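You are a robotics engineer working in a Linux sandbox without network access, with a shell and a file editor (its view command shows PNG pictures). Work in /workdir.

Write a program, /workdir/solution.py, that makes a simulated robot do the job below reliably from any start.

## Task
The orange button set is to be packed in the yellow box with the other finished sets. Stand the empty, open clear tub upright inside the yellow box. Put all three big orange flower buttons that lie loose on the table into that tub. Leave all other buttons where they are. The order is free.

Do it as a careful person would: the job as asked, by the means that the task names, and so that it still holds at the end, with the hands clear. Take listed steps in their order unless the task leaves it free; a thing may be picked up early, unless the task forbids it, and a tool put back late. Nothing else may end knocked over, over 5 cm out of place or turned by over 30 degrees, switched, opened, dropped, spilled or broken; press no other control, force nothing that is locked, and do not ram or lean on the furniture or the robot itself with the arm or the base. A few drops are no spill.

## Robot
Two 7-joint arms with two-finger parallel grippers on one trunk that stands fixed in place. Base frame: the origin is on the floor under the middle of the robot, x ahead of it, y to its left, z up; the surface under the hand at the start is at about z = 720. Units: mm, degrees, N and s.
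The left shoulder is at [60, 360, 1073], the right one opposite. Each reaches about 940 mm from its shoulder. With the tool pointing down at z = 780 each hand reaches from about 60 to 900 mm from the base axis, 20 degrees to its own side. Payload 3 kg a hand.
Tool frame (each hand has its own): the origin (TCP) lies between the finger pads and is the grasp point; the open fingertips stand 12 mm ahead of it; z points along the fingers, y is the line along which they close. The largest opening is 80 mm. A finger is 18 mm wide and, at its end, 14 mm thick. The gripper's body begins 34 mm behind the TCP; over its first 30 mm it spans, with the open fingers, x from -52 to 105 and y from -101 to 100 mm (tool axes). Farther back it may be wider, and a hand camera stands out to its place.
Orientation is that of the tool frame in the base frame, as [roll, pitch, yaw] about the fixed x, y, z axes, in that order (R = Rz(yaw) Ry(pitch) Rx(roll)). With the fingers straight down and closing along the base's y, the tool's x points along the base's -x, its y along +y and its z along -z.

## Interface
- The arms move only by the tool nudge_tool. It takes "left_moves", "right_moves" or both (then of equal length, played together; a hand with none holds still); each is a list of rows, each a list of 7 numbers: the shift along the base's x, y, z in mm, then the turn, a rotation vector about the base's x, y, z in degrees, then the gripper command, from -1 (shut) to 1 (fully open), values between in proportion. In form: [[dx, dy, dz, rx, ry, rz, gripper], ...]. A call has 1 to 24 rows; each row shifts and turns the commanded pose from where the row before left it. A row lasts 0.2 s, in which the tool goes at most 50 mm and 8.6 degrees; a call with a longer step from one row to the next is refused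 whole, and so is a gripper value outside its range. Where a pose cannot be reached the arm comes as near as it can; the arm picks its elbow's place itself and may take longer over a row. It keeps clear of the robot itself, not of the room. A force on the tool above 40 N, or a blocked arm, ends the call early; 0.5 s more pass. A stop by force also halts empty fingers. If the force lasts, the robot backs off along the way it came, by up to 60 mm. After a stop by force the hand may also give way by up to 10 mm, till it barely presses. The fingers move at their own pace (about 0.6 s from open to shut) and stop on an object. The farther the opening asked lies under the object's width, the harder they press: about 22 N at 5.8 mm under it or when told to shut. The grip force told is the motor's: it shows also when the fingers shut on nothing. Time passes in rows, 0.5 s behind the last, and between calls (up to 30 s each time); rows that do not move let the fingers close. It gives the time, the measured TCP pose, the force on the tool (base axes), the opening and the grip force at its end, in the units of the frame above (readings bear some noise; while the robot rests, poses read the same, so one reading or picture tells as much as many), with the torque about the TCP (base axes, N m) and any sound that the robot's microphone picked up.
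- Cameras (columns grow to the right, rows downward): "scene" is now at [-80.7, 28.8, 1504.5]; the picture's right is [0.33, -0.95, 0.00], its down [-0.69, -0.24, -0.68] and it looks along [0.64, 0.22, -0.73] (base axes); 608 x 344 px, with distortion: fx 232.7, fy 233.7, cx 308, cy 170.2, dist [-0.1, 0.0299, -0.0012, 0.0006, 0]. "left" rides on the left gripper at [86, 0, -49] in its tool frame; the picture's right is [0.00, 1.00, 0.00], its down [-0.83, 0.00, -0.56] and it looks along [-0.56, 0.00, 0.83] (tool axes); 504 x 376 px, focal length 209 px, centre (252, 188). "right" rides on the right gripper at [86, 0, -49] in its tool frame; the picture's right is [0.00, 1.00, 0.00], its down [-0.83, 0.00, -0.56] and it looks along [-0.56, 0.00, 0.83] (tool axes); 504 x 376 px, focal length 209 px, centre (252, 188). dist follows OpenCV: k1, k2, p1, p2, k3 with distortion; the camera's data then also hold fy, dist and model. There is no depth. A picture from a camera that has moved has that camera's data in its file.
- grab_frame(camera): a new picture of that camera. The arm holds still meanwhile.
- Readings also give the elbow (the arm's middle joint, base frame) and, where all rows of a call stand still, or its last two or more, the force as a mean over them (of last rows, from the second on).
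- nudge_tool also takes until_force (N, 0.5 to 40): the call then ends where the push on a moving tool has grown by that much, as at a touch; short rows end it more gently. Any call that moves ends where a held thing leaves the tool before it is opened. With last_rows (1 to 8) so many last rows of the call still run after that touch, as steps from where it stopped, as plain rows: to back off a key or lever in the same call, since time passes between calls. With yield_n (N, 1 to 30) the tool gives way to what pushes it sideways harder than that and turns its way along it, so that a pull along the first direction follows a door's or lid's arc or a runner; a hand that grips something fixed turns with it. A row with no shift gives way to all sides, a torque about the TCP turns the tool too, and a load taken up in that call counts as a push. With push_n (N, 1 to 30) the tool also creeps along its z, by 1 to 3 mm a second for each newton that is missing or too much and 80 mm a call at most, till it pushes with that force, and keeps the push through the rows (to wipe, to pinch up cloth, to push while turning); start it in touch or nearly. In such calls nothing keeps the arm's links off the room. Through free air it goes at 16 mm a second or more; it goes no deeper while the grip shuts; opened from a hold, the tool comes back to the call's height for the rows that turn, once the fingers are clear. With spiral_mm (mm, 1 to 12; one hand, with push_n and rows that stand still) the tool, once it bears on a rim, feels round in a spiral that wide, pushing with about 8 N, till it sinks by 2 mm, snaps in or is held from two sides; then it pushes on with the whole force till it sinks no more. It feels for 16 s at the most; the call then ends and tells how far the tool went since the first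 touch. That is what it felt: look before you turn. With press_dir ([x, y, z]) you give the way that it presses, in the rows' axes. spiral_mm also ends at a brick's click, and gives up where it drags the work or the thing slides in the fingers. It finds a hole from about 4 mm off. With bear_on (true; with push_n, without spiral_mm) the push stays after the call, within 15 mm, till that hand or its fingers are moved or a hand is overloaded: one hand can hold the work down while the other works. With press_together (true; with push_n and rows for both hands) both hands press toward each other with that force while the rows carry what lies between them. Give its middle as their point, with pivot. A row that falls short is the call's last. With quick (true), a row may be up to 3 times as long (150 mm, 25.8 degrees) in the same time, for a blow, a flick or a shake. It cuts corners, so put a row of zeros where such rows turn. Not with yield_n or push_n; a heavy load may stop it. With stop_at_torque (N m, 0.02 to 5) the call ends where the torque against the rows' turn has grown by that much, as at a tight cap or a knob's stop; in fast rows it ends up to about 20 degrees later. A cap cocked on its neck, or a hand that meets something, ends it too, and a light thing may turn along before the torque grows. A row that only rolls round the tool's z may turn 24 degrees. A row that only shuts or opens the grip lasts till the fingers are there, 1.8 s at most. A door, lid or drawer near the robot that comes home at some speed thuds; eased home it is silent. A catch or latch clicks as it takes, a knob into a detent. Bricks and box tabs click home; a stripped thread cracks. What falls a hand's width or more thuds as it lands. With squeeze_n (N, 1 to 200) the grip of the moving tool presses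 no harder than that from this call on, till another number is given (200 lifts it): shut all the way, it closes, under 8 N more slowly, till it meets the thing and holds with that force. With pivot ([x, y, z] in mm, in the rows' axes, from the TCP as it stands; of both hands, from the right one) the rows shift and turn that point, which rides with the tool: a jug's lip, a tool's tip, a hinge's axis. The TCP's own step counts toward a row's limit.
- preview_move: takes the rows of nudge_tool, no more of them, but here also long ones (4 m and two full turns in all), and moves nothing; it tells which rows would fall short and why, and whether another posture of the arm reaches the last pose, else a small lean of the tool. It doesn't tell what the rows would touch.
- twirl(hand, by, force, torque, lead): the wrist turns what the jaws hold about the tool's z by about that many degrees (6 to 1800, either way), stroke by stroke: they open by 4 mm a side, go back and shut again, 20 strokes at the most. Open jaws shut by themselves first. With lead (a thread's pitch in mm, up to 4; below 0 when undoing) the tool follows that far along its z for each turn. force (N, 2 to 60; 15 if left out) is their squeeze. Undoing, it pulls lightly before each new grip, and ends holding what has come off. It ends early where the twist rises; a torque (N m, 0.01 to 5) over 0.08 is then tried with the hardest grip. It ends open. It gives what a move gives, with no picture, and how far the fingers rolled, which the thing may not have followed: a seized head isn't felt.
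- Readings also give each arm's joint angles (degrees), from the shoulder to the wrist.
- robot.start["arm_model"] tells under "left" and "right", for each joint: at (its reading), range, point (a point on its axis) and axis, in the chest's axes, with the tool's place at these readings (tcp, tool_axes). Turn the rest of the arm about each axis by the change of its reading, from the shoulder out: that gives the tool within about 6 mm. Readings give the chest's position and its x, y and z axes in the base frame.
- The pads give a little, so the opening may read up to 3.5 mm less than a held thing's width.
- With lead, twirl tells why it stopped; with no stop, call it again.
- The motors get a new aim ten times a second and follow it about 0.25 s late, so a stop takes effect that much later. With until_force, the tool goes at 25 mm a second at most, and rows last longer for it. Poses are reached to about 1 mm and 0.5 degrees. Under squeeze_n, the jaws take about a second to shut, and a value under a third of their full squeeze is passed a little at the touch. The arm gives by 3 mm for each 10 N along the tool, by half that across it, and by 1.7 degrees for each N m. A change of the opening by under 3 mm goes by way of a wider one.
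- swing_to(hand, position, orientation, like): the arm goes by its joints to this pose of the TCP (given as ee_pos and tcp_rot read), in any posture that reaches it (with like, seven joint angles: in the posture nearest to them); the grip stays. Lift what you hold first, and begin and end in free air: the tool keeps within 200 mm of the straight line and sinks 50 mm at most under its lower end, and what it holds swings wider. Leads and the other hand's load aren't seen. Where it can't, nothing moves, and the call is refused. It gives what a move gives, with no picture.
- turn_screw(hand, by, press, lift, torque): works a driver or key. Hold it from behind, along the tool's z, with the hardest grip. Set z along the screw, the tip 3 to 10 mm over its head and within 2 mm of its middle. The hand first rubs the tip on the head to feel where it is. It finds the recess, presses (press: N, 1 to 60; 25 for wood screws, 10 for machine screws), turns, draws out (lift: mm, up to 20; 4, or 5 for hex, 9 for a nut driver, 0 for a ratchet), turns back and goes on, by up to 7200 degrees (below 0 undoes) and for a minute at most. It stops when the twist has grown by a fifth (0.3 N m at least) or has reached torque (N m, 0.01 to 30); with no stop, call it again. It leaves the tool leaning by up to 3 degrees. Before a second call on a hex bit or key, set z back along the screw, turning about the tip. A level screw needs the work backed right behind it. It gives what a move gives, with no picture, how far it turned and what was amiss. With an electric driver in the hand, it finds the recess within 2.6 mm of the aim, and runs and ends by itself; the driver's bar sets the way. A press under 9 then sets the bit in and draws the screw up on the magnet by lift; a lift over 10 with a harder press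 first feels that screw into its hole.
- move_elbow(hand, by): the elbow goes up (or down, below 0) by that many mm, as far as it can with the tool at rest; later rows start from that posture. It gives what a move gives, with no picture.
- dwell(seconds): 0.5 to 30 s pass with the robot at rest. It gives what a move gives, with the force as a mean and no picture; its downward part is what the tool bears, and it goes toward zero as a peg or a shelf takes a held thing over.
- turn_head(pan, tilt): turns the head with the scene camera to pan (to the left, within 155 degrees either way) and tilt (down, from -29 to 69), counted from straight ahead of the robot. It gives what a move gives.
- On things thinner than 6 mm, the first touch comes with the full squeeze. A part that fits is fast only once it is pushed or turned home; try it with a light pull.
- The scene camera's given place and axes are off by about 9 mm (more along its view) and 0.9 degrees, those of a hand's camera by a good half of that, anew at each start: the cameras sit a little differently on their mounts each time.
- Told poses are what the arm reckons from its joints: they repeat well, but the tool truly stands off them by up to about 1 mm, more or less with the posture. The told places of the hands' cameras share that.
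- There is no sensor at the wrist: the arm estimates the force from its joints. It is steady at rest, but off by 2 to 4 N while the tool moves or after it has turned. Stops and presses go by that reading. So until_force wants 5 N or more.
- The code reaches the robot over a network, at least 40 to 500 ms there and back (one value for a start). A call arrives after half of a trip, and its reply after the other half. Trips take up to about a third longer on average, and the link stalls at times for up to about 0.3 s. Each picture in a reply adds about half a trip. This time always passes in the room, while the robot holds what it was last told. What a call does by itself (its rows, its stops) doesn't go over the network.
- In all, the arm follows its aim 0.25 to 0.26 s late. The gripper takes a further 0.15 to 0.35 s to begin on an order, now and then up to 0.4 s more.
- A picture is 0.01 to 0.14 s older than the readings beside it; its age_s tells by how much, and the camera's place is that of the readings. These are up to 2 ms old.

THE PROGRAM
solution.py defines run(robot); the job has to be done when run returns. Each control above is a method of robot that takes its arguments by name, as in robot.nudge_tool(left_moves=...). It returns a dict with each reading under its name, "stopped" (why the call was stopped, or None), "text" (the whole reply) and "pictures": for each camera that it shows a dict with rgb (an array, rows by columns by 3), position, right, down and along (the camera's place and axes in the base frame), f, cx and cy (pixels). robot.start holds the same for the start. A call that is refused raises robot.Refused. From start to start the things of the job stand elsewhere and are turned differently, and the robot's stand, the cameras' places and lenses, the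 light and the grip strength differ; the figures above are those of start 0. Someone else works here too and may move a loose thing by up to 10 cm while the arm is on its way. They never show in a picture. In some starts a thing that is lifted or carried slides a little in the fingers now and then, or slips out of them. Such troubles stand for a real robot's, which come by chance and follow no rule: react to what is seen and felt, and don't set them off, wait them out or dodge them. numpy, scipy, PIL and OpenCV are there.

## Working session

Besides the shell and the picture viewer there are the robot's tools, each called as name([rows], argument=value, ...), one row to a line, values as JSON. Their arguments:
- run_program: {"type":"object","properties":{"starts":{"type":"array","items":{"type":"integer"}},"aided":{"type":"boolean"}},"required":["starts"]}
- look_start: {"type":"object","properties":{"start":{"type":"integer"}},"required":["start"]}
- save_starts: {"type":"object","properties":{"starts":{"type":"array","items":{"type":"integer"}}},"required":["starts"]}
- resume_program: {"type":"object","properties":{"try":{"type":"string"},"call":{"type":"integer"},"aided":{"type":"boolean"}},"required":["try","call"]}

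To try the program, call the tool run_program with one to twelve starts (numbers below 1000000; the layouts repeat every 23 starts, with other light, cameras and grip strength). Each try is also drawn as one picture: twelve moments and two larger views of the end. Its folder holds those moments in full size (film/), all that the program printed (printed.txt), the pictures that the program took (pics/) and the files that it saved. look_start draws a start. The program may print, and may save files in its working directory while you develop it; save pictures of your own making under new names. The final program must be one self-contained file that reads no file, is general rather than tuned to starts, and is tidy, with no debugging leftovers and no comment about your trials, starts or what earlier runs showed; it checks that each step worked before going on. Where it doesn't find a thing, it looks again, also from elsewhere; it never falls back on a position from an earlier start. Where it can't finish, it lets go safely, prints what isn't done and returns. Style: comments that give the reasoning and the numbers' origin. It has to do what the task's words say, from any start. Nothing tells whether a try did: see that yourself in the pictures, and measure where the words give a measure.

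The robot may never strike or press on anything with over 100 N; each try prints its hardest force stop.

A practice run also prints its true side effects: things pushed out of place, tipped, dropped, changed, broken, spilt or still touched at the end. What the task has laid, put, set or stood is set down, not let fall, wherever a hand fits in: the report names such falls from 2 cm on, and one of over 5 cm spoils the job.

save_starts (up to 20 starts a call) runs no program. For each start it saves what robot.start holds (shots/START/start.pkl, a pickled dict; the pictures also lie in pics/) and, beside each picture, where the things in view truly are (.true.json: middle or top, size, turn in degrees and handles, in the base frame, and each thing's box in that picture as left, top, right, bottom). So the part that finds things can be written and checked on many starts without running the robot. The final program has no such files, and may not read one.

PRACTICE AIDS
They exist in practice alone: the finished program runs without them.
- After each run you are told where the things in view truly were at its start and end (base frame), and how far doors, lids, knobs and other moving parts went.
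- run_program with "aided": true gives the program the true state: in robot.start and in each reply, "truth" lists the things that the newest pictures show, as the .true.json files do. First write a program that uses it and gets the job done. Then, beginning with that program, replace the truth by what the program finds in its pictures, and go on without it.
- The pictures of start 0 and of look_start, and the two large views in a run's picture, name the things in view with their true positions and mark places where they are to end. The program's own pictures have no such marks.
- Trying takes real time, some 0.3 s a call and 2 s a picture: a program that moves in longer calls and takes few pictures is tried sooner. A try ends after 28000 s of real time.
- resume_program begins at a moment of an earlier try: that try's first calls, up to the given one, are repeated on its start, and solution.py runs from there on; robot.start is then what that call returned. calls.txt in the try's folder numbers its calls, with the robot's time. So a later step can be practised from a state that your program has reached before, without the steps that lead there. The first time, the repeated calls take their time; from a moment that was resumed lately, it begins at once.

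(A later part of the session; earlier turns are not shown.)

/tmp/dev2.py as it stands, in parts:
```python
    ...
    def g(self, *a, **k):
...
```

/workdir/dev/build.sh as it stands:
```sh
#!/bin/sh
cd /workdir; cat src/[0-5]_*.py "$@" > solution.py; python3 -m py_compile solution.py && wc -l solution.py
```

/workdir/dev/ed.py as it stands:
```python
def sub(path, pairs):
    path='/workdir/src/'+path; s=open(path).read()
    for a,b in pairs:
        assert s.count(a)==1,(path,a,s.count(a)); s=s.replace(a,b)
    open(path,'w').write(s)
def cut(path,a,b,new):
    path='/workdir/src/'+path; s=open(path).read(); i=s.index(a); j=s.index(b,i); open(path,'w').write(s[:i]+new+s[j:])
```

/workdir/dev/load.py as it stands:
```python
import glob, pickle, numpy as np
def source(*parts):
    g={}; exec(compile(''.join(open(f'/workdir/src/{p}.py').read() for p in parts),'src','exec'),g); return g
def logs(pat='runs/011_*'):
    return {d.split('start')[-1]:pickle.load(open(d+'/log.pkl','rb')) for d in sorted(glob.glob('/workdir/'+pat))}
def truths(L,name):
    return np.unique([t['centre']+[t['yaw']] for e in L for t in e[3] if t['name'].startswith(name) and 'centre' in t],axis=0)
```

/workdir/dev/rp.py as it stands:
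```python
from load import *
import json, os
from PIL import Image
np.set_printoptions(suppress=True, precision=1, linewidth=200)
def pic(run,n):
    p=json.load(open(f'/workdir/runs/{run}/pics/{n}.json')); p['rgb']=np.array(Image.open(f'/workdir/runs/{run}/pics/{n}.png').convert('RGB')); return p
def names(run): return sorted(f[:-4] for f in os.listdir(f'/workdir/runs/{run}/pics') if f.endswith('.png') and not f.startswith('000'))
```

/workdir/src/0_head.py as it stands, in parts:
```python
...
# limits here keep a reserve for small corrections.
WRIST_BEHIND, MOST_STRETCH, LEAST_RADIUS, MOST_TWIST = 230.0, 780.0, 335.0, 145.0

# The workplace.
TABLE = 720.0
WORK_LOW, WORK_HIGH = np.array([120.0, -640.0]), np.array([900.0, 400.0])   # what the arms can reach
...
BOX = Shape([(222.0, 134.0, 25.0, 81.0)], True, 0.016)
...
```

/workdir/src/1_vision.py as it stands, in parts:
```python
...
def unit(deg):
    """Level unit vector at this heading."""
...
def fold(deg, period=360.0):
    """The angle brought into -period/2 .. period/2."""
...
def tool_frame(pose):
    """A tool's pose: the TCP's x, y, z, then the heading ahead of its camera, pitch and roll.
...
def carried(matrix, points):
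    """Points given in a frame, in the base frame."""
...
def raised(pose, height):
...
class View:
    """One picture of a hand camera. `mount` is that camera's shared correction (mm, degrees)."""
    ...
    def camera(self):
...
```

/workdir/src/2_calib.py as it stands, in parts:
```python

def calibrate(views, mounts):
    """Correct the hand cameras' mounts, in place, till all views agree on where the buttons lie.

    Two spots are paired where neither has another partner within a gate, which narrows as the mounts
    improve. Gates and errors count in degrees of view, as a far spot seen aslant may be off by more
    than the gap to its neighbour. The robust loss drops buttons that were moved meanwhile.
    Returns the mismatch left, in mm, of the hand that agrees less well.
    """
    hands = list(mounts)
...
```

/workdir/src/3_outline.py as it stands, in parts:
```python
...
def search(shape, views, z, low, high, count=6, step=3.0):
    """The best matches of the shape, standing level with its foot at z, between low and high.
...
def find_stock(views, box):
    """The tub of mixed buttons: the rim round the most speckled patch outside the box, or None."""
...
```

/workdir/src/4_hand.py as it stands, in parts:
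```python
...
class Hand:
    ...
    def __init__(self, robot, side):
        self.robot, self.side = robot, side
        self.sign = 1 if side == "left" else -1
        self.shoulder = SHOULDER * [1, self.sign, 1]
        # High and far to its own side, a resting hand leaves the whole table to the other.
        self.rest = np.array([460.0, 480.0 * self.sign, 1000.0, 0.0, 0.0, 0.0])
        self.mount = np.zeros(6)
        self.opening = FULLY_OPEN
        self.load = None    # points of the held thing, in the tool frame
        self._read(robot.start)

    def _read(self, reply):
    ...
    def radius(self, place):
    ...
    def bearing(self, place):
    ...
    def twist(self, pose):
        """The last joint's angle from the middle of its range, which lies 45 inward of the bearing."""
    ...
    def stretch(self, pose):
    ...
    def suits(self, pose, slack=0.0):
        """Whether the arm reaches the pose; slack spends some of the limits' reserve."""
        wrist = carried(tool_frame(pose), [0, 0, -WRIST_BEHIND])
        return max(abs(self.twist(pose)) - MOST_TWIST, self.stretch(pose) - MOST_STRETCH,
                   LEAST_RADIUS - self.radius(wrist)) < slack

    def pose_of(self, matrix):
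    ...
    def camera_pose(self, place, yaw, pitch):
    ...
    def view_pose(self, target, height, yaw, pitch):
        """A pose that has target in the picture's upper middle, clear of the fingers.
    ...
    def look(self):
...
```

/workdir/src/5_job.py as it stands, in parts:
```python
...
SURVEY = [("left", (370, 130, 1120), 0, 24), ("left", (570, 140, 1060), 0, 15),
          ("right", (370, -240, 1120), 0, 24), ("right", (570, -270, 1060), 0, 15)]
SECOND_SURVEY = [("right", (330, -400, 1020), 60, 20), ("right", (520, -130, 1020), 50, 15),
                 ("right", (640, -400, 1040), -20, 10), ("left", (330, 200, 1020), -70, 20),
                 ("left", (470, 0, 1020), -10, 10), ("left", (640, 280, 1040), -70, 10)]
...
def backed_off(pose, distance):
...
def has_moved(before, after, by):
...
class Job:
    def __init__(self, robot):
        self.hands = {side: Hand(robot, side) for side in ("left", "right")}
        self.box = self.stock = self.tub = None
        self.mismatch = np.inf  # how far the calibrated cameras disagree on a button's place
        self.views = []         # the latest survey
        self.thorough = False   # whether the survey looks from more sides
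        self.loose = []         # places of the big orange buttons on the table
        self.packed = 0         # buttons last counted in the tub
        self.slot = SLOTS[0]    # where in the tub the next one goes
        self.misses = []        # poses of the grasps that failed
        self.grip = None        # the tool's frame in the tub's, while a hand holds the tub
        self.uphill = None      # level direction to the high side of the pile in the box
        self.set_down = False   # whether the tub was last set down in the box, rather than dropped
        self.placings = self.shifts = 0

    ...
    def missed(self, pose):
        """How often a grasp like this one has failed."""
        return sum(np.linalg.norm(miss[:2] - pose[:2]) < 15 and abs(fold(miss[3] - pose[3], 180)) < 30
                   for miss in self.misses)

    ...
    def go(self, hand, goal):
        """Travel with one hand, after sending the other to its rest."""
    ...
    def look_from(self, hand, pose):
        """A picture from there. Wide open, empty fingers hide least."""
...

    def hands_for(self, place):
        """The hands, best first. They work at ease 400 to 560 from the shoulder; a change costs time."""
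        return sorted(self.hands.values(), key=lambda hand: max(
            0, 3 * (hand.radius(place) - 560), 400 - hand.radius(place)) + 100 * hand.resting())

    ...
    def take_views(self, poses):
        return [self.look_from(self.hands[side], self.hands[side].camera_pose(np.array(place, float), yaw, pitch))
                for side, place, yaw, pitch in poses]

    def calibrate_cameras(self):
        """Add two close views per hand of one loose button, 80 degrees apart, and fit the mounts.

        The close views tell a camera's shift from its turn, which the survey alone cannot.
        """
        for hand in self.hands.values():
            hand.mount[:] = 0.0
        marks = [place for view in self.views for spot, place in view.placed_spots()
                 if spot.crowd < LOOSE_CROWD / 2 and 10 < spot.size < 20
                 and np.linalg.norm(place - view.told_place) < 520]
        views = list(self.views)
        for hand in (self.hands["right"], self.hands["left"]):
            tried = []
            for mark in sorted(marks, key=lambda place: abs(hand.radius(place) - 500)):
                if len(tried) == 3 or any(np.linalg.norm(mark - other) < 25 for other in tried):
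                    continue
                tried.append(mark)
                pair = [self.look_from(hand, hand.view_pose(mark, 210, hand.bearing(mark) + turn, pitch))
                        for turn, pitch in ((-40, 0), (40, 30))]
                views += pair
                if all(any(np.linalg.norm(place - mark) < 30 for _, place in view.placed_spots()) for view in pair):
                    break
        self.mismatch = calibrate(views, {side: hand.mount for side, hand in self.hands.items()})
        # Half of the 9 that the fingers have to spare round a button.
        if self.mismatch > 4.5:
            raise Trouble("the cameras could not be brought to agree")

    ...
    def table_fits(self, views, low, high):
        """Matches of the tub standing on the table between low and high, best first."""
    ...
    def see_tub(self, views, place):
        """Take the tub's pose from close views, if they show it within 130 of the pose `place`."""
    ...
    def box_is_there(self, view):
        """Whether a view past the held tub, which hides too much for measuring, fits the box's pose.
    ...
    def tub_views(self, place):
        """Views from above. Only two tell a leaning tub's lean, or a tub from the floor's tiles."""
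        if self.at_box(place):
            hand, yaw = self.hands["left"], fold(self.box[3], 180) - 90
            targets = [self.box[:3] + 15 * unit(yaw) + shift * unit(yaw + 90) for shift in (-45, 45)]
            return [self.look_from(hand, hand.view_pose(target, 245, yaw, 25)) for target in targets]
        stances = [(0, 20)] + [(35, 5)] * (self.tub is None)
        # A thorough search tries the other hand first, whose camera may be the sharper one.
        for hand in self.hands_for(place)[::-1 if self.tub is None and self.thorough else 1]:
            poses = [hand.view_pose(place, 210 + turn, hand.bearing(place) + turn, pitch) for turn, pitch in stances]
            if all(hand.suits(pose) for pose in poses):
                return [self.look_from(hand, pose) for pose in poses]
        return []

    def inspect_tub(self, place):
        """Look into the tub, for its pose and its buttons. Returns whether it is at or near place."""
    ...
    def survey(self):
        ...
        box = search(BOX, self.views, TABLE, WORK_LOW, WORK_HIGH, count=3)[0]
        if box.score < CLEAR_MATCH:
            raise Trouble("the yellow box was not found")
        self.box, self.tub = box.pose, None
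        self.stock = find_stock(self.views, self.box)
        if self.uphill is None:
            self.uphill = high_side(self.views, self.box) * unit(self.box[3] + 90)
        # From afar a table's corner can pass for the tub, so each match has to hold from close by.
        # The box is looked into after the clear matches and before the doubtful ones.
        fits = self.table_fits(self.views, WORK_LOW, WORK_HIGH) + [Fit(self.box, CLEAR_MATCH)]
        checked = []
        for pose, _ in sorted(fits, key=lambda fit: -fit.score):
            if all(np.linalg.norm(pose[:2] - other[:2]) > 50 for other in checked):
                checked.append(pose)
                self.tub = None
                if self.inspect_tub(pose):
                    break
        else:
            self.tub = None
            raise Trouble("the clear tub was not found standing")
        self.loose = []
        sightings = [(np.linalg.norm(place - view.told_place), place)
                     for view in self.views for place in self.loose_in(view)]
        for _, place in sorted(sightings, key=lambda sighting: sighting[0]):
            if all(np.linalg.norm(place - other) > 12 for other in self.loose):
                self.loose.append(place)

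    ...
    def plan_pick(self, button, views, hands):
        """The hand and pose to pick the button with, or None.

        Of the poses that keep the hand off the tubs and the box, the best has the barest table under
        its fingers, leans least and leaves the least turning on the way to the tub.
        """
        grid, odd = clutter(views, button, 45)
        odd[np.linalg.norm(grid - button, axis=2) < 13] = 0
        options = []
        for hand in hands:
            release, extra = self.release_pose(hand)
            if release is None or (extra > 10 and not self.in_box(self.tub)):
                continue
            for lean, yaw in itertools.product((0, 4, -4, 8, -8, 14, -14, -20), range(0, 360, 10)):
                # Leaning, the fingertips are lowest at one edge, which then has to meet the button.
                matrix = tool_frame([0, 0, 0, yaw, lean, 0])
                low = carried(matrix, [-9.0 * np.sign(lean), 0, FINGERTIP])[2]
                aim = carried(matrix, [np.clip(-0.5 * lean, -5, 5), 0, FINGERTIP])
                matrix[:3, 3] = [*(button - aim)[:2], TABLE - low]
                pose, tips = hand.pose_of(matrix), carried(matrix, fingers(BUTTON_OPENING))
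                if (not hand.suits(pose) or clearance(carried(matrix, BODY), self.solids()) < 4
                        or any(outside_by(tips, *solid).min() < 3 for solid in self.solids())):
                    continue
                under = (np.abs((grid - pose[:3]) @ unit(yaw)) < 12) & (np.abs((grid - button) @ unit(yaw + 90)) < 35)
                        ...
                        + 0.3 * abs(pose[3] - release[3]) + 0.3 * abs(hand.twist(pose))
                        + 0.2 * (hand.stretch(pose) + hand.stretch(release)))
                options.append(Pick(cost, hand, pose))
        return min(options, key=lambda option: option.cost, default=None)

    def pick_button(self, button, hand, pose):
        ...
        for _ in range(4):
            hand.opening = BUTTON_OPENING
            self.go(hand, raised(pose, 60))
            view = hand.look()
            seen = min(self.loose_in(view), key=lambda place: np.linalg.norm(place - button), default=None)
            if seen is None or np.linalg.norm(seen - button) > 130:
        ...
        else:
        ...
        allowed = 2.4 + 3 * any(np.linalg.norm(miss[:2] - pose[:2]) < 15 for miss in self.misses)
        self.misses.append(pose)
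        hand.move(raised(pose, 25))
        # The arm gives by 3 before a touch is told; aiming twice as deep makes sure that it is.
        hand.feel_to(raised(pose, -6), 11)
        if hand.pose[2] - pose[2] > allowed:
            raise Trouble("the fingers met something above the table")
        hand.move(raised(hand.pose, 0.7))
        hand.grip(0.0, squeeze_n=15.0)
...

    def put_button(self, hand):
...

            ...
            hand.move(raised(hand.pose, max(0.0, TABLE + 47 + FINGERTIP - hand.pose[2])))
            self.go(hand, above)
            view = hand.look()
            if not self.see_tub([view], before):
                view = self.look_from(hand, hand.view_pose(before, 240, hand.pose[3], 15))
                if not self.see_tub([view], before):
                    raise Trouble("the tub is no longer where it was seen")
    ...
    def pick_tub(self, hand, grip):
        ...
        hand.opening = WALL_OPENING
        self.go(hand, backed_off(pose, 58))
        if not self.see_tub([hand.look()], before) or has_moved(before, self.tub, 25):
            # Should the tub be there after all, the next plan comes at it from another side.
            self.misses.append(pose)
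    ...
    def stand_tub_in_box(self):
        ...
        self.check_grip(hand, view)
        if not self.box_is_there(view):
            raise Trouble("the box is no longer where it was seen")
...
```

```bash
cd /workdir/dev; cat > t_9212.py <<'E'
from rp import *
import pickle, types
globals().update(source('0_head','1_vision','2_calib','3_outline','4_hand','5_job'))
run='041_start9212'
ns=names(run); ns.sort(key=lambda n:int(n.split('_')[0]))
robot=types.SimpleNamespace(start=pickle.load(open('/workdir/shots/9212/start.pkl','rb')))
job=Job(robot); mounts={s:h.mount for s,h in job.hands.items()}
views=[View(pic(run,n),mounts[n.split('_')[1]],80) for n in ns[12:26]]
print(calibrate(views,mounts),mounts)
job.views=views[:10]
job.box=search(BOX,job.views,TABLE,WORK_LOW,WORK_HIGH,count=3)[0].pose; job.stock=find_stock(job.views,job.box)
print(job.box,job.stock)
for f in job.table_fits(job.views,WORK_LOW,WORK_HIGH):
    h=job.hands['right']; place=f.pose
    ps=[h.view_pose(place,210+t,h.bearing(place)+t,p) for t,p in [(0,20),(35,5)]]
    print(f,[(p,h.suits(p),round(h.twist(p)),round(h.stretch(p))) for p in ps])
E
python3 t_9212.py
```

```text
2.4600612079164166 {'left': array([-5.4,  0.8,  1.6,  0.2, -0.1,  0.5]), 'right': array([ 0.4, -0.3,  7.4,  1.1, -0.4, -0.4])}
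[666.8 154.6 720.    3.2   0.    0. ] [ 636.3 -475.6  720.    -1.8    0.     0. ]
Fit(pose=array([236.2, 410. , 720. ,  90.8,   0. ,   0. ]), score=0.549105509121365) [(array([228.1, 374.7, 888.7,  77.1,  -5. ,   0. ]), np.True_, -45, 735), (array([257.8, 356.9, 923.7, 112.1,  -5. ,   0. ]), np.True_, -7, 732)]
Fit(pose=array([421. ,  -2.8, 720. ,  47. ,   0. ,   0. ]), score=0.5059615646340341) [(array([450.8,  26.7, 854.5,  44.7,  20. ,   0. ]), np.True_, -45, 629), (array([418.7, -15.2, 908.7,  79.7,   5. ,   0. ]), np.True_, -9, 518)]
Fit(pose=array([214.9, 291.1, 720. ,  89.8,   0. ,   0. ]), score=0.45287715151156865) [(array([221.7, 319.9, 860.4,  76.6,  15. ,   0. ]), np.True_, -45, 758), (array([219.6, 279.3, 908.7, 111.6,   5. ,   0. ]), np.True_, -9, 678)]
Fit(pose=array([326.7, 395.5, 720. ,  -0.4,   0. ,   0. ]), score=0.4124874813175945) [(array([314.6, 361.3, 888.7,  70.6,  -5. ,   0. ]), np.True_, -45, 746), (array([342.1, 340.3, 923.7, 105.6,  -5. ,   0. ]), np.True_, -8, 743)]
Fit(pose=array([237.5, 323. , 720. ,  90.4,   0. ,   0. ]), score=0.3642348452721883) [(array([241.5, 338.5, 866.8,  75.4,  10. ,   0. ]), np.True_, -45, 762), (array([241.9, 311.2, 908.7, 110.4,   5. ,   0. ]), np.True_, -9, 715)]
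Fit(pose=array([317.9, 306.9, 720. ,  -1.1,   0. ,   0. ]), score=0.2968483716403604) [(array([318.2, 307.6, 873.7,  68.9,   5. ,   0. ]), np.True_, -45, 736), (array([320.9, 294.6, 908.7, 103.9,   5. ,   0. ]), np.True_, -9, 724)]
```

```bash
cd /workdir/dev; cp -r ../src ../backup/src_041; python3 - <<'E'
from ed import *
sub('4_hand.py',[
('''        self.mount = np.zeros(6)
''','''        self.mount = np.zeros(6)
        # Glare whitens up to a fifth of a picture. Much more, and the table itself is pure white,
        # on which the clear tub doesn't show and orange turns yellow.
        self.blind = np.mean(np.min(robot.start["pictures"][side]["rgb"], axis=2) > 252) > 0.35
'''),
('''        return max(abs(self.twist(pose)) - MOST_TWIST, self.stretch(pose) - MOST_STRETCH,
                   LEAST_RADIUS - self.radius(wrist)) < slack
''','''        return max(abs(self.twist(pose)) - MOST_TWIST, self.stretch(pose) - MOST_STRETCH,
                   LEAST_RADIUS - self.radius(wrist), OTHER_ARM - self.radius(wrist * [1, -1, 1])) < slack
'''),
])
sub('0_head.py',[
('''MOST_TWIST = 230.0, 780.0, 335.0, 145.0
''','''MOST_TWIST = 230.0, 780.0, 335.0, 145.0
OTHER_ARM = 240.0             # half a hand and half a shoulder, with room: no nearer to the other shoulder
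'''),
])
sub('5_job.py',[
('''        self.box = self.stock = self.tub = None
''','''        # Whose camera looks for each hand: its own, unless that is washed out.
        self.eyes = {side: self.hands[other if self.hands[side].blind else side]
                     for side, other in itertools.permutations(self.hands)}
        self.box = self.stock = self.tub = None
'''),
('''    def hands_for(self, place):
''','''    def approach(self, hand, pose, target):
        """Go to pose, and give a picture of target from there or, for a blind hand, from just before."""
        eye = self.eyes[hand.side]
        if eye is not hand:
            view = self.look_from(eye, eye.view_pose(target, 220, eye.bearing(target), 20))
        self.go(hand, pose)
        return hand.look() if eye is hand else view

    def hands_for(self, place):
'''),
('''        return [self.look_from(self.hands[side], self.hands[side].camera_pose(np.array(place, float), yaw, pitch))
                for side, place, yaw, pitch in poses]
''','''        views = []
        for side, place, yaw, pitch in poses:
            eye, place = self.eyes[side], np.array(place, float)
            # In place of a blind hand the other looks across at what lies ahead of that camera.
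            pose = (eye.camera_pose(place, yaw, pitch) if eye.side == side
                    else eye.view_pose(place + 60 * unit(yaw), 300, eye.bearing(place), pitch))
            if eye.side == side or eye.suits(pose):
                views.append(self.look_from(eye, pose))
        return views
'''),
('''        for hand in self.hands.values():
            hand.mount[:] = 0.0
''','''        mounts = {eye.side: eye.mount for eye in self.eyes.values()}
        for mount in mounts.values():
            mount[:] = 0.0
'''),
('''        for hand in (self.hands["right"], self.hands["left"]):
            tried = []
            for mark in sorted(marks, key=lambda place: abs(hand.radius(place) - 500)):
                if len(tried) == 3 or any(np.linalg.norm(mark - other) < 25 for other in tried):
                    continue
                tried.append(mark)
                pair = [self.look_from(hand, hand.view_pose(mark, 210, hand.bearing(mark) + turn, pitch))
                        for turn, pitch in ((-40, 0), (40, 30))]
                views += pair
''','''        for hand in (self.hands[side] for side in reversed(mounts)):
            tried = []
            for mark in sorted(marks, key=lambda place: abs(hand.radius(place) - 500)):
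                poses = [hand.view_pose(mark, 210, hand.bearing(mark) + turn, pitch)
                         for turn, pitch in ((-40, 0), (40, 30))]
                if (len(tried) == 3 or any(np.linalg.norm(mark - other) < 25 for other in tried)
                        or not all(hand.suits(pose) for pose in poses)):
                    continue
                tried.append(mark)
                pair = [self.look_from(hand, pose) for pose in poses]
                views += pair
'''),
('''calibrate(views, {side: hand.mount for side, hand in self.hands.items()})''','''calibrate(views, mounts)'''),
('''            hand, yaw = self.hands["left"], fold(self.box[3], 180) - 90
            targets = [self.box[:3] + 15 * unit(yaw) + shift * unit(yaw + 90) for shift in (-45, 45)]
''','''            hand = self.eyes["left"]
            yaw = fold(self.box[3], 180) - 90 * hand.sign
            targets = [self.box[:3] + 15 * unit(yaw) + shift * unit(yaw + 90) for shift in (-45, 45)]
'''),
('''            if all(hand.suits(pose) for pose in poses):
                return [self''','''            if not hand.blind and all(hand.suits(pose) for pose in poses):
                return [self'''),
('''        # The box is looked into after the clear matches and before the doubtful ones.
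''','''        # The box is looked into after the clear matches and before the doubtful ones. A match that
        # the arm failed to get to comes last, so that it cannot hold up the search again.
'''),
('''        for pose, _ in sorted(fits, key=lambda fit: -fit.score):
''','''        for pose, _ in sorted(fits, key=lambda fit: self.missed(fit.pose) - fit.score):
'''),
('''                if self.inspect_tub(pose):
                    break
        else:
''','''                self.misses.append(pose)
                found = self.inspect_tub(pose)
                self.misses.pop()
                if found:
                    break
        else:
'''),
('''        self.misses = []        # poses of the grasps that failed''','''        self.misses = []        # poses of the grasps and looks that failed'''),
('''        """How often a grasp like this one has failed."""''','''        """How often a try at a pose like this one has failed."""'''),
('''                        + 0.2 * (hand.stretch(pose) + hand.stretch(release)))''','''                        + 0.2 * (hand.stretch(pose) + hand.stretch(release)) + 300 * hand.blind)'''),
('''            self.go(hand, raised(pose, 60))
            view = hand.look()
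''','''            view = self.approach(hand, raised(pose, 60), button)
'''),
('''            self.go(hand, above)
            view = hand.look()
''','''            self.go(hand, above)
            if hand.blind:
                break
            view = hand.look()
'''),
('''        self.go(hand, backed_off(pose, 58))
        if not self.see_tub([hand.look()], before) or has_moved(before, self.tub, 25):
''','''        view = self.approach(hand, backed_off(pose, 58), before)
        if not self.see_tub([view], before) or has_moved(before, self.tub, 25):
'''),
('''        if not self.box_is_there(view):''','''        if not hand.blind and not self.box_is_there(view):'''),
])
E
cat > ../src/9_blind.py <<'E'

# ---- development: wash out one camera
def _wash(p): p["rgb"] = np.clip(np.asarray(p["rgb"], float) * 2.6, 0, 255).astype(np.uint8)
_run1 = run
def run(robot):
    side = BLIND_SIDE
    _wash(robot.start["pictures"][side]); g = robot.grab_frame
    class R:
        start = robot.start
        def __getattr__(s, n): return getattr(robot, n)
        def grab_frame(s, camera):
            r = g(camera=camera)
            if camera == side: _wash(r["pictures"][camera])
            return r
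    _run1(R())
E
cat > t_blind.py <<'E'
from rp import *
import pickle, types, glob
globals().update(source('0_head','1_vision','2_calib','3_outline','4_hand','5_job'))
robot=types.SimpleNamespace(start=pickle.load(open('/workdir/shots/9212/start.pkl','rb')))
job=Job(robot); print({s:e.side for s,e in job.eyes.items()})
for side,place,yaw,pitch in SURVEY+SECOND_SURVEY:
    h=job.hands[side]; o=job.hands['left' if side=='right' else 'right']; place=np.array(place,float)
    p=o.view_pose(place+60*unit(yaw),300,o.bearing(place),pitch)
    print(side,h.suits(h.camera_pose(place,yaw,pitch)),o.side,p,o.suits(p),round(o.stretch(p)),round(o.twist(p)))
# how near do logged successful poses come to the other shoulder?
import re
best=[]
for f in glob.glob('/workdir/runs/0[2-4]*/notes.txt'):
    for l in open(f):
        m=re.match(r'\s*[\d.]+\s+(left|right) \[([^\]]+)\] w',l)
        if m:
            h=job.hands[m[1]]; p=np.array(m[2].split(),float); w=carried(tool_frame(p),[0,0,-230])
            best.append((round(h.radius(w*[1,-1,1])),f[14:28],m[1],p.round().tolist()))
best.sort(); print(len(best)); [print(b) for b in best[:12]]
E
python3 t_blind.py
```

```text
{'left': 'left', 'right': 'left'}
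left True right [455.7 170.7 940.3  57.7  24.    0. ] True 759 -41
left True right [605.9 116.4 963.7  44.4   5.    0. ] True 754 -42
right True left [ 423.4 -227.2  958.1  -62.7    9.    -0. ] True 735 41
right True left [ 573.2 -199.8  978.7  -51.    -5.     0. ] True 752 41
right True left [ 348.7 -316.2  963.7  -70.4    5.    -0. ] True 765 41
right True left [566.8 -92.8 950.4 -46.8  15.   -0. ] True 746 40
right True left [ 567.1 -251.1 1003.4  -52.7  -20.     0. ] True 730 43
left True right [364.6 172.9 944.5  64.3  20.    0. ] True 698 -41
left True right [521.7 -16.9 956.8  41.3  10.    0. ] True 625 -40
left True right [599.9 156.7 978.7  47.8  -5.   -0. ] True 740 -41
3708
(170, '021_start18/no', 'right', [229.0, 374.0, 879.0, 76.0, 0.0, 0.0])
(172, '021_start18/no', 'right', [231.0, 374.0, 879.0, 77.0, 0.0, 0.0])
(173, '021_start18/no', 'right', [231.0, 374.0, 879.0, 77.0, 0.0, -0.0])
(181, '021_start18/no', 'right', [240.0, 368.0, 879.0, 76.0, 0.0, -0.0])
(189, '021_start12/no', 'right', [239.0, 311.0, 867.0, 75.0, 10.0, 0.0])
(190, '021_start12/no', 'right', [240.0, 311.0, 867.0, 75.0, 10.0, 0.0])
(191, '021_start12/no', 'right', [240.0, 312.0, 867.0, 75.0, 10.0, -0.0])
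(192, '021_start12/no', 'right', [241.0, 312.0, 867.0, 75.0, 10.0, -0.0])
(193, '021_start18/no', 'right', [242.0, 316.0, 868.0, 75.0, 10.0, -0.0])
(198, '021_start4/not', 'right', [247.0, 310.0, 868.0, 74.0, 10.0, 0.0])
(199, '021_start4/not', 'right', [248.0, 310.0, 866.0, 74.0, 10.0, 0.0])
(201, '021_start17/no', 'right', [245.0, 319.0, 860.0, 75.0, 15.0, 0.0])
```

```bash
cd /workdir/dev; cat >> t_blind.py <<'E'
print('low poses'); [print(b) for b in [b for b in best if b[3][2]<800][:5]]
print('late runs'); [print(b) for b in [b for b in best if b[1][:3]>'024'][:5]]
E
python3 t_blind.py | tail -12; cd ..; dev/build.sh src/9_dev.py; awk 'length>120' src/[0-5]*.py
```

```text
low poses
(297, '021_start17/no', 'left', [355.0, -322.0, 792.0, -80.0, 0.0, -0.0])
(297, '038_start5008/', 'left', [355.0, -322.0, 792.0, -80.0, -0.0, 0.0])
(298, '021_start17/no', 'left', [355.0, -322.0, 733.0, -80.0, -0.0, -0.0])
(298, '021_start17/no', 'left', [355.0, -321.0, 732.0, -80.0, -0.0, -0.0])
(298, '021_start17/no', 'left', [355.0, -321.0, 779.0, -80.0, -0.0, 0.0])
late runs
(289, '040_start6906/', 'right', [328.0, 113.0, 844.0, 96.0, 30.0, -0.0])
(295, '032_start4604/', 'left', [365.0, -231.0, 809.0, -72.0, 0.0, -9.0])
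(297, '038_start5008/', 'left', [355.0, -322.0, 792.0, -80.0, -0.0, 0.0])
(297, '040_start6906/', 'right', [245.0, 83.0, 854.0, 68.0, 20.0, 0.0])
(297, '040_start6906/', 'right', [245.0, 83.0, 855.0, 67.0, 20.0, 0.0])
1413 solution.py
```

run_program(starts=[9212])

```text
start 9212: the program ran to its end; ended at 130 s after 82 calls; force stops 0; side effects: none; picture: runs/048_start9212/film.png
truly, at the start (base frame, mm): sorting tub middle [421.0, -4.0, 740.0], turned -42.0 degrees; yellow box top [668.0, 154.0, 722.0], turned -87.0 degrees; 20 mm spare flower button middle [418.0, -159.0, 722.0], turned 168.0 degrees; 20 mm spare flower button middle [422.0, 140.0, 722.0], turned -70.0 degrees; 20 mm spare flower button middle [505.0, -169.0, 722.0], turned -55.0 degrees; 18 mm spare button middle [480.0, -240.0, 722.0], turned -90.0 degrees; 12.5 mm button middle [566.0, -343.0, 722.0], turned -50.0 degrees; unzipped bag middle [649.0, -227.0, 721.0], its own corners [[669.0, -182.0, 721.0], [617.0, -189.0, 720.0], [628.0, -266.0, 721.0], [679.0, -259.0, 721.0]], 100% lying open; 12.5 mm button middle [592.0, -362.0, 722.0], turned -90.0 degrees; 12.5 mm button middle [571.0, -384.0, 722.0], turned -70.0 degrees; yellow box middle [668.0, 154.0, 761.0], turned -87.0 degrees; 15 mm flower button middle [601.0, -434.0, 733.0], turned -57.0 degrees; 12 mm button middle [603.0, 153.0, 724.0], turned -69.0 degrees; 12 mm button middle [622.0, 169.0, 729.0], turned -60.0 degrees; 12 mm button middle [613.0, 145.0, 724.0], turned -64.0 degrees; 15 mm button middle [631.0, -436.0, 730.0], turned 103.0 degrees
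truly, at the end (base frame, mm): sorting tub middle [665.0, 170.0, 754.0], turned -87.0 degrees; yellow box top [668.0, 154.0, 722.0], turned -87.0 degrees; 20 mm spare flower button middle [657.0, 184.0, 737.0], turned 102.0 degrees; 20 mm spare flower button middle [662.0, 153.0, 739.0], turned -88.0 degrees; 20 mm spare flower button middle [677.0, 170.0, 738.0], turned -34.0 degrees; 15 mm domed button middle [585.0, -489.0, 727.0], turned -26.0 degrees; 15 mm button middle [598.0, -476.0, 730.0], turned 48.0 degrees; 15 mm flower button middle [601.0, -434.0, 733.0], turned -57.0 degrees; 12.5 mm domed button middle [604.0, -454.0, 730.0], turned 135.0 degrees; 15 mm flower button middle [615.0, -474.0, 730.0], turned 102.0 degrees; 15 mm flower button middle [618.0, -463.0, 733.0], turned -81.0 degrees; 12.5 mm button middle [571.0, -384.0, 722.0], turned -70.0 degrees; 15 mm flower button middle [631.0, -477.0, 731.0], turned -61.0 degrees; mixed button tub middle [643.0, -467.0, 745.0], turned -93.0 degrees; 15 mm button middle [631.0, -436.0, 730.0], turned 103.0 degrees; 12.5 mm button middle [566.0, -343.0, 722.0], turned -50.0 degrees
Done.
t 129.9 pics 21
```

```bash
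cd /workdir; echo 'BLIND_SIDE = "right"' > /tmp/side.py; dev/build.sh src/9_dev.py src/9_blind.py /tmp/side.py
```

```text
1429 solution.py
```

run_program(starts=[9201,9209,9215,9219,9222])

```text
start 9201: the program ran to its end; ended at 186 s after 85 calls; force stops 0; side effects: none; picture: runs/049_start9201/film.png
truly, at the start (base frame, mm): sorting tub middle [348.0, -41.0, 740.0], turned -13.0 degrees; yellow box top [668.0, 104.0, 722.0], turned -87.0 degrees; 20 mm spare flower button middle [532.0, -426.0, 722.0], turned -25.0 degrees; 20 mm spare flower button middle [441.0, -252.0, 722.0], turned -136.0 degrees; yellow box middle [668.0, 104.0, 761.0], turned -87.0 degrees; 12 mm button middle [603.0, 103.0, 724.0], turned -69.0 degrees; pink button bag middle [626.0, 100.0, 724.0], its own corners [[607.0, 146.0, 725.0], [577.0, 104.0, 727.0], [640.0, 59.0, 723.0], [670.0, 101.0, 723.0]], 100% lying open; grey button bag middle [638.0, 102.0, 727.0], its own corners [[649.0, 150.0, 724.0], [600.0, 133.0, 732.0], [625.0, 60.0, 727.0], [674.0, 77.0, 722.0]], 100% lying open; silver button bag middle [661.0, 93.0, 732.0], its own corners [[710.0, 85.0, 731.0], [690.0, 131.0, 744.0], [619.0, 103.0, 736.0], [638.0, 57.0, 724.0]], 100% lying open; orange button bag middle [658.0, 117.0, 728.0], its own corners [[706.0, 111.0, 722.0], [685.0, 157.0, 726.0], [615.0, 125.0, 734.0], [636.0, 78.0, 729.0]], 100% lying open; 18 mm spare button middle [480.0, -290.0, 722.0], turned -90.0 degrees; green button bag middle [715.0, 105.0, 732.0], its own corners [[690.0, 147.0, 738.0], [666.0, 102.0, 729.0], [735.0, 66.0, 726.0], [759.0, 110.0, 736.0]], 100% lying open; 12.5 mm button middle [566.0, -393.0, 722.0], turned -50.0 degrees; mint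 button bag middle [710.0, 110.0, 729.0], its own corners [[733.0, 67.0, 723.0], [759.0, 111.0, 732.0], [692.0, 150.0, 734.0], [666.0, 105.0, 729.0]], 100% lying open; black button bag middle [712.0, 126.0, 726.0], its own corners [[748.0, 93.0, 724.0], [757.0, 144.0, 726.0], [681.0, 157.0, 729.0], [672.0, 106.0, 727.0]], 100% lying open; empty zip bag middle [618.0, -19.0, 723.0], its own corners [[595.0, 25.0, 720.0], [569.0, -20.0, 721.0], [636.0, -59.0, 723.0], [663.0, -14.0, 723.0]], 100% lying open
truly, at the end (base frame, mm): sorting tub middle [668.0, 119.0, 754.0], turned 93.0 degrees; yellow box top [668.0, 104.0, 722.0], turned -87.0 degrees; 20 mm spare flower button middle [658.0, 115.0, 738.0], turned -106.0 degrees; 20 mm spare flower button middle [678.0, 105.0, 739.0], turned 4.0 degrees; 20 mm spare flower button middle [676.0, 137.0, 737.0], turned 37.0 degrees; 15 mm flower button middle [601.0, -484.0, 733.0], turned -57.0 degrees; 12.5 mm button middle [571.0, -434.0, 722.0], turned -70.0 degrees; 15 mm domed button middle [585.0, -539.0, 727.0], turned -26.0 degrees; 15 mm button middle [598.0, -526.0, 730.0], turned 48.0 degrees; 12.5 mm button middle [566.0, -393.0, 722.0], turned -50.0 degrees; 15 mm flower button middle [619.0, -513.0, 733.0], turned -81.0 degrees; 15 mm flower button middle [615.0, -524.0, 730.0], turned 102.0 degrees; 15 mm button middle [631.0, -486.0, 730.0], turned 103.0 degrees; mixed button tub middle [643.0, -517.0, 745.0], turned -93.0 degrees; 15 mm flower button middle [631.0, -527.0, 731.0], turned -61.0 degrees; 15 mm button middle [641.0, -498.0, 732.0], turned -117.0 degrees
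Done.
t 185.4 pics 20

start 9209: the program ran to its end; ended at 136 s after 86 calls; force stops 1, the hardest at 40 N; side effects: none; picture: runs/049_start9209/film.png
truly, at the start (base frame, mm): sorting tub middle [545.0, -214.0, 740.0], turned 51.0 degrees; yellow box top [668.0, 104.0, 722.0], turned -87.0 degrees; 20 mm spare flower button middle [330.0, -212.0, 722.0], turned 22.0 degrees; 20 mm spare flower button middle [401.0, 73.0, 722.0], turned -159.0 degrees; 20 mm spare flower button middle [356.0, -128.0, 722.0], turned -16.0 degrees; yellow box middle [668.0, 104.0, 761.0], turned -87.0 degrees; 12 mm button middle [613.0, 95.0, 724.0], turned -64.0 degrees; 12 mm button middle [622.0, 119.0, 729.0], turned -60.0 degrees; 12 mm button middle [626.0, 106.0, 729.0], turned -75.0 degrees; 12 mm button middle [614.0, 108.0, 724.0], turned -89.0 degrees; 12 mm button middle [611.0, 125.0, 724.0], turned -68.0 degrees; pink button bag middle [626.0, 100.0, 724.0], its own corners [[607.0, 146.0, 725.0], [577.0, 104.0, 727.0], [640.0, 59.0, 723.0], [670.0, 101.0, 723.0]], 100% lying open; grey button bag middle [638.0, 102.0, 727.0], its own corners [[649.0, 150.0, 724.0], [600.0, 133.0, 732.0], [625.0, 60.0, 727.0], [674.0, 77.0, 722.0]], 100% lying open; silver button bag middle [661.0, 93.0, 732.0], its own corners [[710.0, 85.0, 731.0], [690.0, 131.0, 744.0], [619.0, 103.0, 736.0], [638.0, 57.0, 724.0]], 100% lying open; 12 mm domed button middle [669.0, 102.0, 732.0], turned -78.0 degrees; orange button bag middle [658.0, 117.0, 728.0], its own corners [[706.0, 111.0, 722.0], [685.0, 157.0, 726.0], [615.0, 125.0, 734.0], [636.0, 78.0, 729.0]], 100% lying open
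truly, at the end (base frame, mm): sorting tub middle [668.0, 121.0, 754.0], turned 94.0 degrees; yellow box top [668.0, 104.0, 722.0], turned -87.0 degrees; 20 mm spare flower button middle [662.0, 120.0, 738.0], turned 13.0 degrees; 20 mm spare flower button middle [676.0, 135.0, 737.0], turned -176.0 degrees; 20 mm spare flower button middle [679.0, 107.0, 739.0], turned -31.0 degrees; 15 mm flower button middle [601.0, -484.0, 733.0], turned -57.0 degrees; 12.5 mm button middle [571.0, -434.0, 722.0], turned -70.0 degrees; 15 mm domed button middle [585.0, -539.0, 727.0], turned -26.0 degrees; 15 mm button middle [598.0, -526.0, 730.0], turned 48.0 degrees; 12.5 mm domed button middle [604.0, -504.0, 730.0], turned 135.0 degrees; 12.5 mm button middle [566.0, -393.0, 722.0], turned -50.0 degrees; 15 mm flower button middle [619.0, -513.0, 733.0], turned -81.0 degrees; 15 mm button middle [631.0, -486.0, 730.0], turned 103.0 degrees; mixed button tub middle [643.0, -517.0, 745.0], turned -93.0 degrees; 15 mm flower button middle [631.0, -527.0, 731.0], turned -61.0 degrees; 15 mm button middle [641.0, -498.0, 732.0], turned -117.0 degrees
Done.
t 136.3 pics 23

start 9215: the program ran to its end; ended at 212 s after 108 calls; force stops 0; side effects: none; picture: runs/049_start9215/film.png
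truly, at the start (base frame, mm): sorting tub middle [468.0, -29.0, 740.0], turned -142.0 degrees; yellow box top [668.0, 154.0, 722.0], turned -87.0 degrees; 20 mm spare flower button middle [637.0, -345.0, 722.0], turned 76.0 degrees; 20 mm spare flower button middle [532.0, -257.0, 722.0], turned -110.0 degrees; yellow box middle [668.0, 154.0, 761.0], turned -87.0 degrees; 12 mm button middle [622.0, 169.0, 729.0], turned -60.0 degrees; 12 mm button middle [630.0, 179.0, 727.0], turned -53.0 degrees; 12 mm button middle [611.0, 175.0, 724.0], turned -68.0 degrees; 12 mm button middle [634.0, 166.0, 729.0], turned -59.0 degrees; 12 mm button middle [603.0, 166.0, 724.0], turned -81.0 degrees; 12 mm button middle [626.0, 156.0, 729.0], turned -75.0 degrees; 12 mm button middle [641.0, 182.0, 725.0], turned -75.0 degrees; 12 mm button middle [614.0, 158.0, 724.0], turned -89.0 degrees; 12 mm button middle [603.0, 153.0, 724.0], turned -69.0 degrees; 12 mm button middle [645.0, 170.0, 727.0], turned -86.0 degrees; 12 mm button middle [637.0, 152.0, 729.0], turned -74.0 degrees
truly, at the end (base frame, mm): sorting tub middle [667.0, 166.0, 754.0], turned -87.0 degrees; yellow box top [668.0, 154.0, 722.0], turned -87.0 degrees; 20 mm spare flower button middle [659.0, 167.0, 738.0], turned 108.0 degrees; 20 mm spare flower button middle [676.0, 181.0, 739.0], turned -67.0 degrees; 20 mm spare flower button middle [678.0, 147.0, 738.0], turned -105.0 degrees; 15 mm domed button middle [585.0, -489.0, 727.0], turned -26.0 degrees; 15 mm button middle [598.0, -476.0, 730.0], turned 48.0 degrees; 15 mm domed button middle [599.0, -487.0, 729.0], turned 84.0 degrees; 15 mm flower button middle [601.0, -434.0, 733.0], turned -57.0 degrees; 12.5 mm domed button middle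 [593.0, -448.0, 727.0], turned 167.0 degrees; 12.5 mm domed button middle [604.0, -454.0, 730.0], turned 135.0 degrees; 15 mm flower button middle [615.0, -474.0, 730.0], turned 102.0 degrees; 15 mm flower button middle [619.0, -463.0, 733.0], turned -81.0 degrees; 12.5 mm button middle [571.0, -384.0, 722.0], turned -70.0 degrees; 12.5 mm button middle [631.0, -458.0, 733.0], turned 28.0 degrees; 15 mm flower button middle [631.0, -477.0, 731.0], turned -61.0 degrees
Looking again, as the right hand lost what it held
Done.
t 212.0 pics 27

start 9219: the program ran to its end; ended at 176 s after 84 calls; force stops 0; side effects: none; picture: runs/049_start9219/film.png
truly, at the start (base frame, mm): sorting tub middle [338.0, -45.0, 740.0], turned 176.0 degrees; yellow box top [668.0, 104.0, 722.0], turned -87.0 degrees; 20 mm spare flower button middle [607.0, -343.0, 722.0], turned 113.0 degrees; 20 mm spare flower button middle [449.0, -140.0, 722.0], turned 12.0 degrees; yellow box middle [668.0, 104.0, 761.0], turned -87.0 degrees; 12 mm button middle [695.0, 125.0, 734.0], turned -62.0 degrees; 12 mm button middle [706.0, 120.0, 735.0], turned -72.0 degrees; 12 mm button middle [689.0, 115.0, 732.0], turned -63.0 degrees; 12 mm domed button middle [669.0, 102.0, 732.0], turned -78.0 degrees; silver button bag middle [661.0, 93.0, 732.0], its own corners [[710.0, 85.0, 731.0], [690.0, 131.0, 744.0], [619.0, 103.0, 736.0], [638.0, 57.0, 724.0]], 100% lying open; 12 mm domed button middle [659.0, 98.0, 732.0], turned -78.0 degrees; 12 mm button middle [701.0, 110.0, 733.0], turned -76.0 degrees; 12 mm button middle [634.0, 115.0, 729.0], turned -59.0 degrees; orange button bag middle [658.0, 117.0, 728.0], its own corners [[706.0, 110.0, 722.0], [685.0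, 157.0, 726.0], [615.0, 125.0, 734.0], [636.0, 78.0, 729.0]], 100% lying open; 12 mm button middle [622.0, 119.0, 729.0], turned -60.0 degrees; 12 mm button middle [630.0, 129.0, 727.0], turned -53.0 degrees
truly, at the end (base frame, mm): sorting tub middle [668.0, 117.0, 754.0], turned -86.0 degrees; yellow box top [668.0, 104.0, 722.0], turned -87.0 degrees; 20 mm spare flower button middle [661.0, 117.0, 738.0], turned -78.0 degrees; 20 mm spare flower button middle [680.0, 133.0, 738.0], turned 104.0 degrees; 20 mm spare flower button middle [678.0, 102.0, 739.0], turned 6.0 degrees; 15 mm flower button middle [601.0, -484.0, 733.0], turned -57.0 degrees; 12.5 mm button middle [571.0, -434.0, 722.0], turned -70.0 degrees; 15 mm domed button middle [585.0, -539.0, 727.0], turned -26.0 degrees; 15 mm button middle [598.0, -526.0, 730.0], turned 48.0 degrees; 12.5 mm domed button middle [604.0, -504.0, 730.0], turned 135.0 degrees; 12.5 mm button middle [566.0, -393.0, 722.0], turned -50.0 degrees; 15 mm flower button middle [618.0, -513.0, 733.0], turned -81.0 degrees; 15 mm flower button middle [615.0, -524.0, 730.0], turned 102.0 degrees; 12.5 mm button middle [592.0, -412.0, 722.0], turned -90.0 degrees; 15 mm button middle [631.0, -486.0, 730.0], turned 103.0 degrees; mixed button tub middle [643.0, -517.0, 745.0], turned -93.0 degrees
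Done.
t 175.9 pics 20

start 9222: the program ran to its end; ended at 186 s after 102 calls; force stops 0; side effects: none; picture: runs/049_start9222/film.png
truly, at the start (base frame, mm): sorting tub middle [379.0, -224.0, 740.0], turned -26.0 degrees; yellow box top [668.0, 154.0, 722.0], turned -87.0 degrees; 20 mm spare flower button middle [706.0, -206.0, 722.0], turned -131.0 degrees; 20 mm spare flower button middle [389.0, 169.0, 722.0], turned -173.0 degrees; 20 mm spare flower button middle [476.0, -105.0, 722.0], turned 75.0 degrees; 12.5 mm button middle [566.0, -343.0, 722.0], turned -50.0 degrees; 12.5 mm button middle [592.0, -362.0, 722.0], turned -90.0 degrees; 12.5 mm button middle [571.0, -384.0, 722.0], turned -70.0 degrees; 18 mm spare button middle [480.0, -240.0, 722.0], turned -90.0 degrees; unzipped bag middle [649.0, -227.0, 721.0], its own corners [[669.0, -182.0, 721.0], [617.0, -189.0, 720.0], [628.0, -266.0, 721.0], [679.0, -259.0, 721.0]], 100% lying open; 15 mm flower button middle [601.0, -434.0, 733.0], turned -57.0 degrees; 12.5 mm flower button middle [587.0, -437.0, 728.0], turned -12.0 degrees; 15 mm button middle [631.0, -436.0, 730.0], turned 103.0 degrees; 12.5 mm button middle [610.0, -443.0, 729.0], turned -85.0 degrees; 12.5 mm domed button middle [593.0, -448.0, 727.0], turned 167.0 degrees; 12.5 mm domed button middle [604.0, -454.0, 730.0], turned 135.0 degrees
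truly, at the end (base frame, mm): sorting tub middle [668.0, 171.0, 754.0], turned 94.0 degrees; yellow box top [668.0, 154.0, 722.0], turned -87.0 degrees; 20 mm spare flower button middle [660.0, 170.0, 738.0], turned -67.0 degrees; 20 mm spare flower button middle [676.0, 187.0, 737.0], turned 6.0 degrees; 20 mm spare flower button middle [678.0, 154.0, 739.0], turned 79.0 degrees; 15 mm domed button middle [585.0, -489.0, 727.0], turned -26.0 degrees; 15 mm button middle [598.0, -476.0, 730.0], turned 48.0 degrees; 15 mm flower button middle [601.0, -434.0, 733.0], turned -57.0 degrees; 12.5 mm domed button middle [604.0, -454.0, 730.0], turned 135.0 degrees; 15 mm flower button middle [619.0, -463.0, 733.0], turned -81.0 degrees; 12.5 mm button middle [571.0, -384.0, 722.0], turned -70.0 degrees; 15 mm flower button middle [631.0, -477.0, 731.0], turned -61.0 degrees; mixed button tub middle [643.0, -467.0, 745.0], turned -93.0 degrees; 15 mm button middle [631.0, -436.0, 730.0], turned 103.0 degrees; 15 mm button middle [641.0, -448.0, 732.0], turned -117.0 degrees; 12.5 mm button middle [566.0, -343.0, 722.0], turned -50.0 degrees
Done.
t 185.7 pics 23
```

```bash
cd /workdir; echo 'BLIND_SIDE = "left"' > /tmp/side.py; dev/build.sh src/9_dev.py src/9_blind.py /tmp/side.py
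```

```text
1429 solution.py
```

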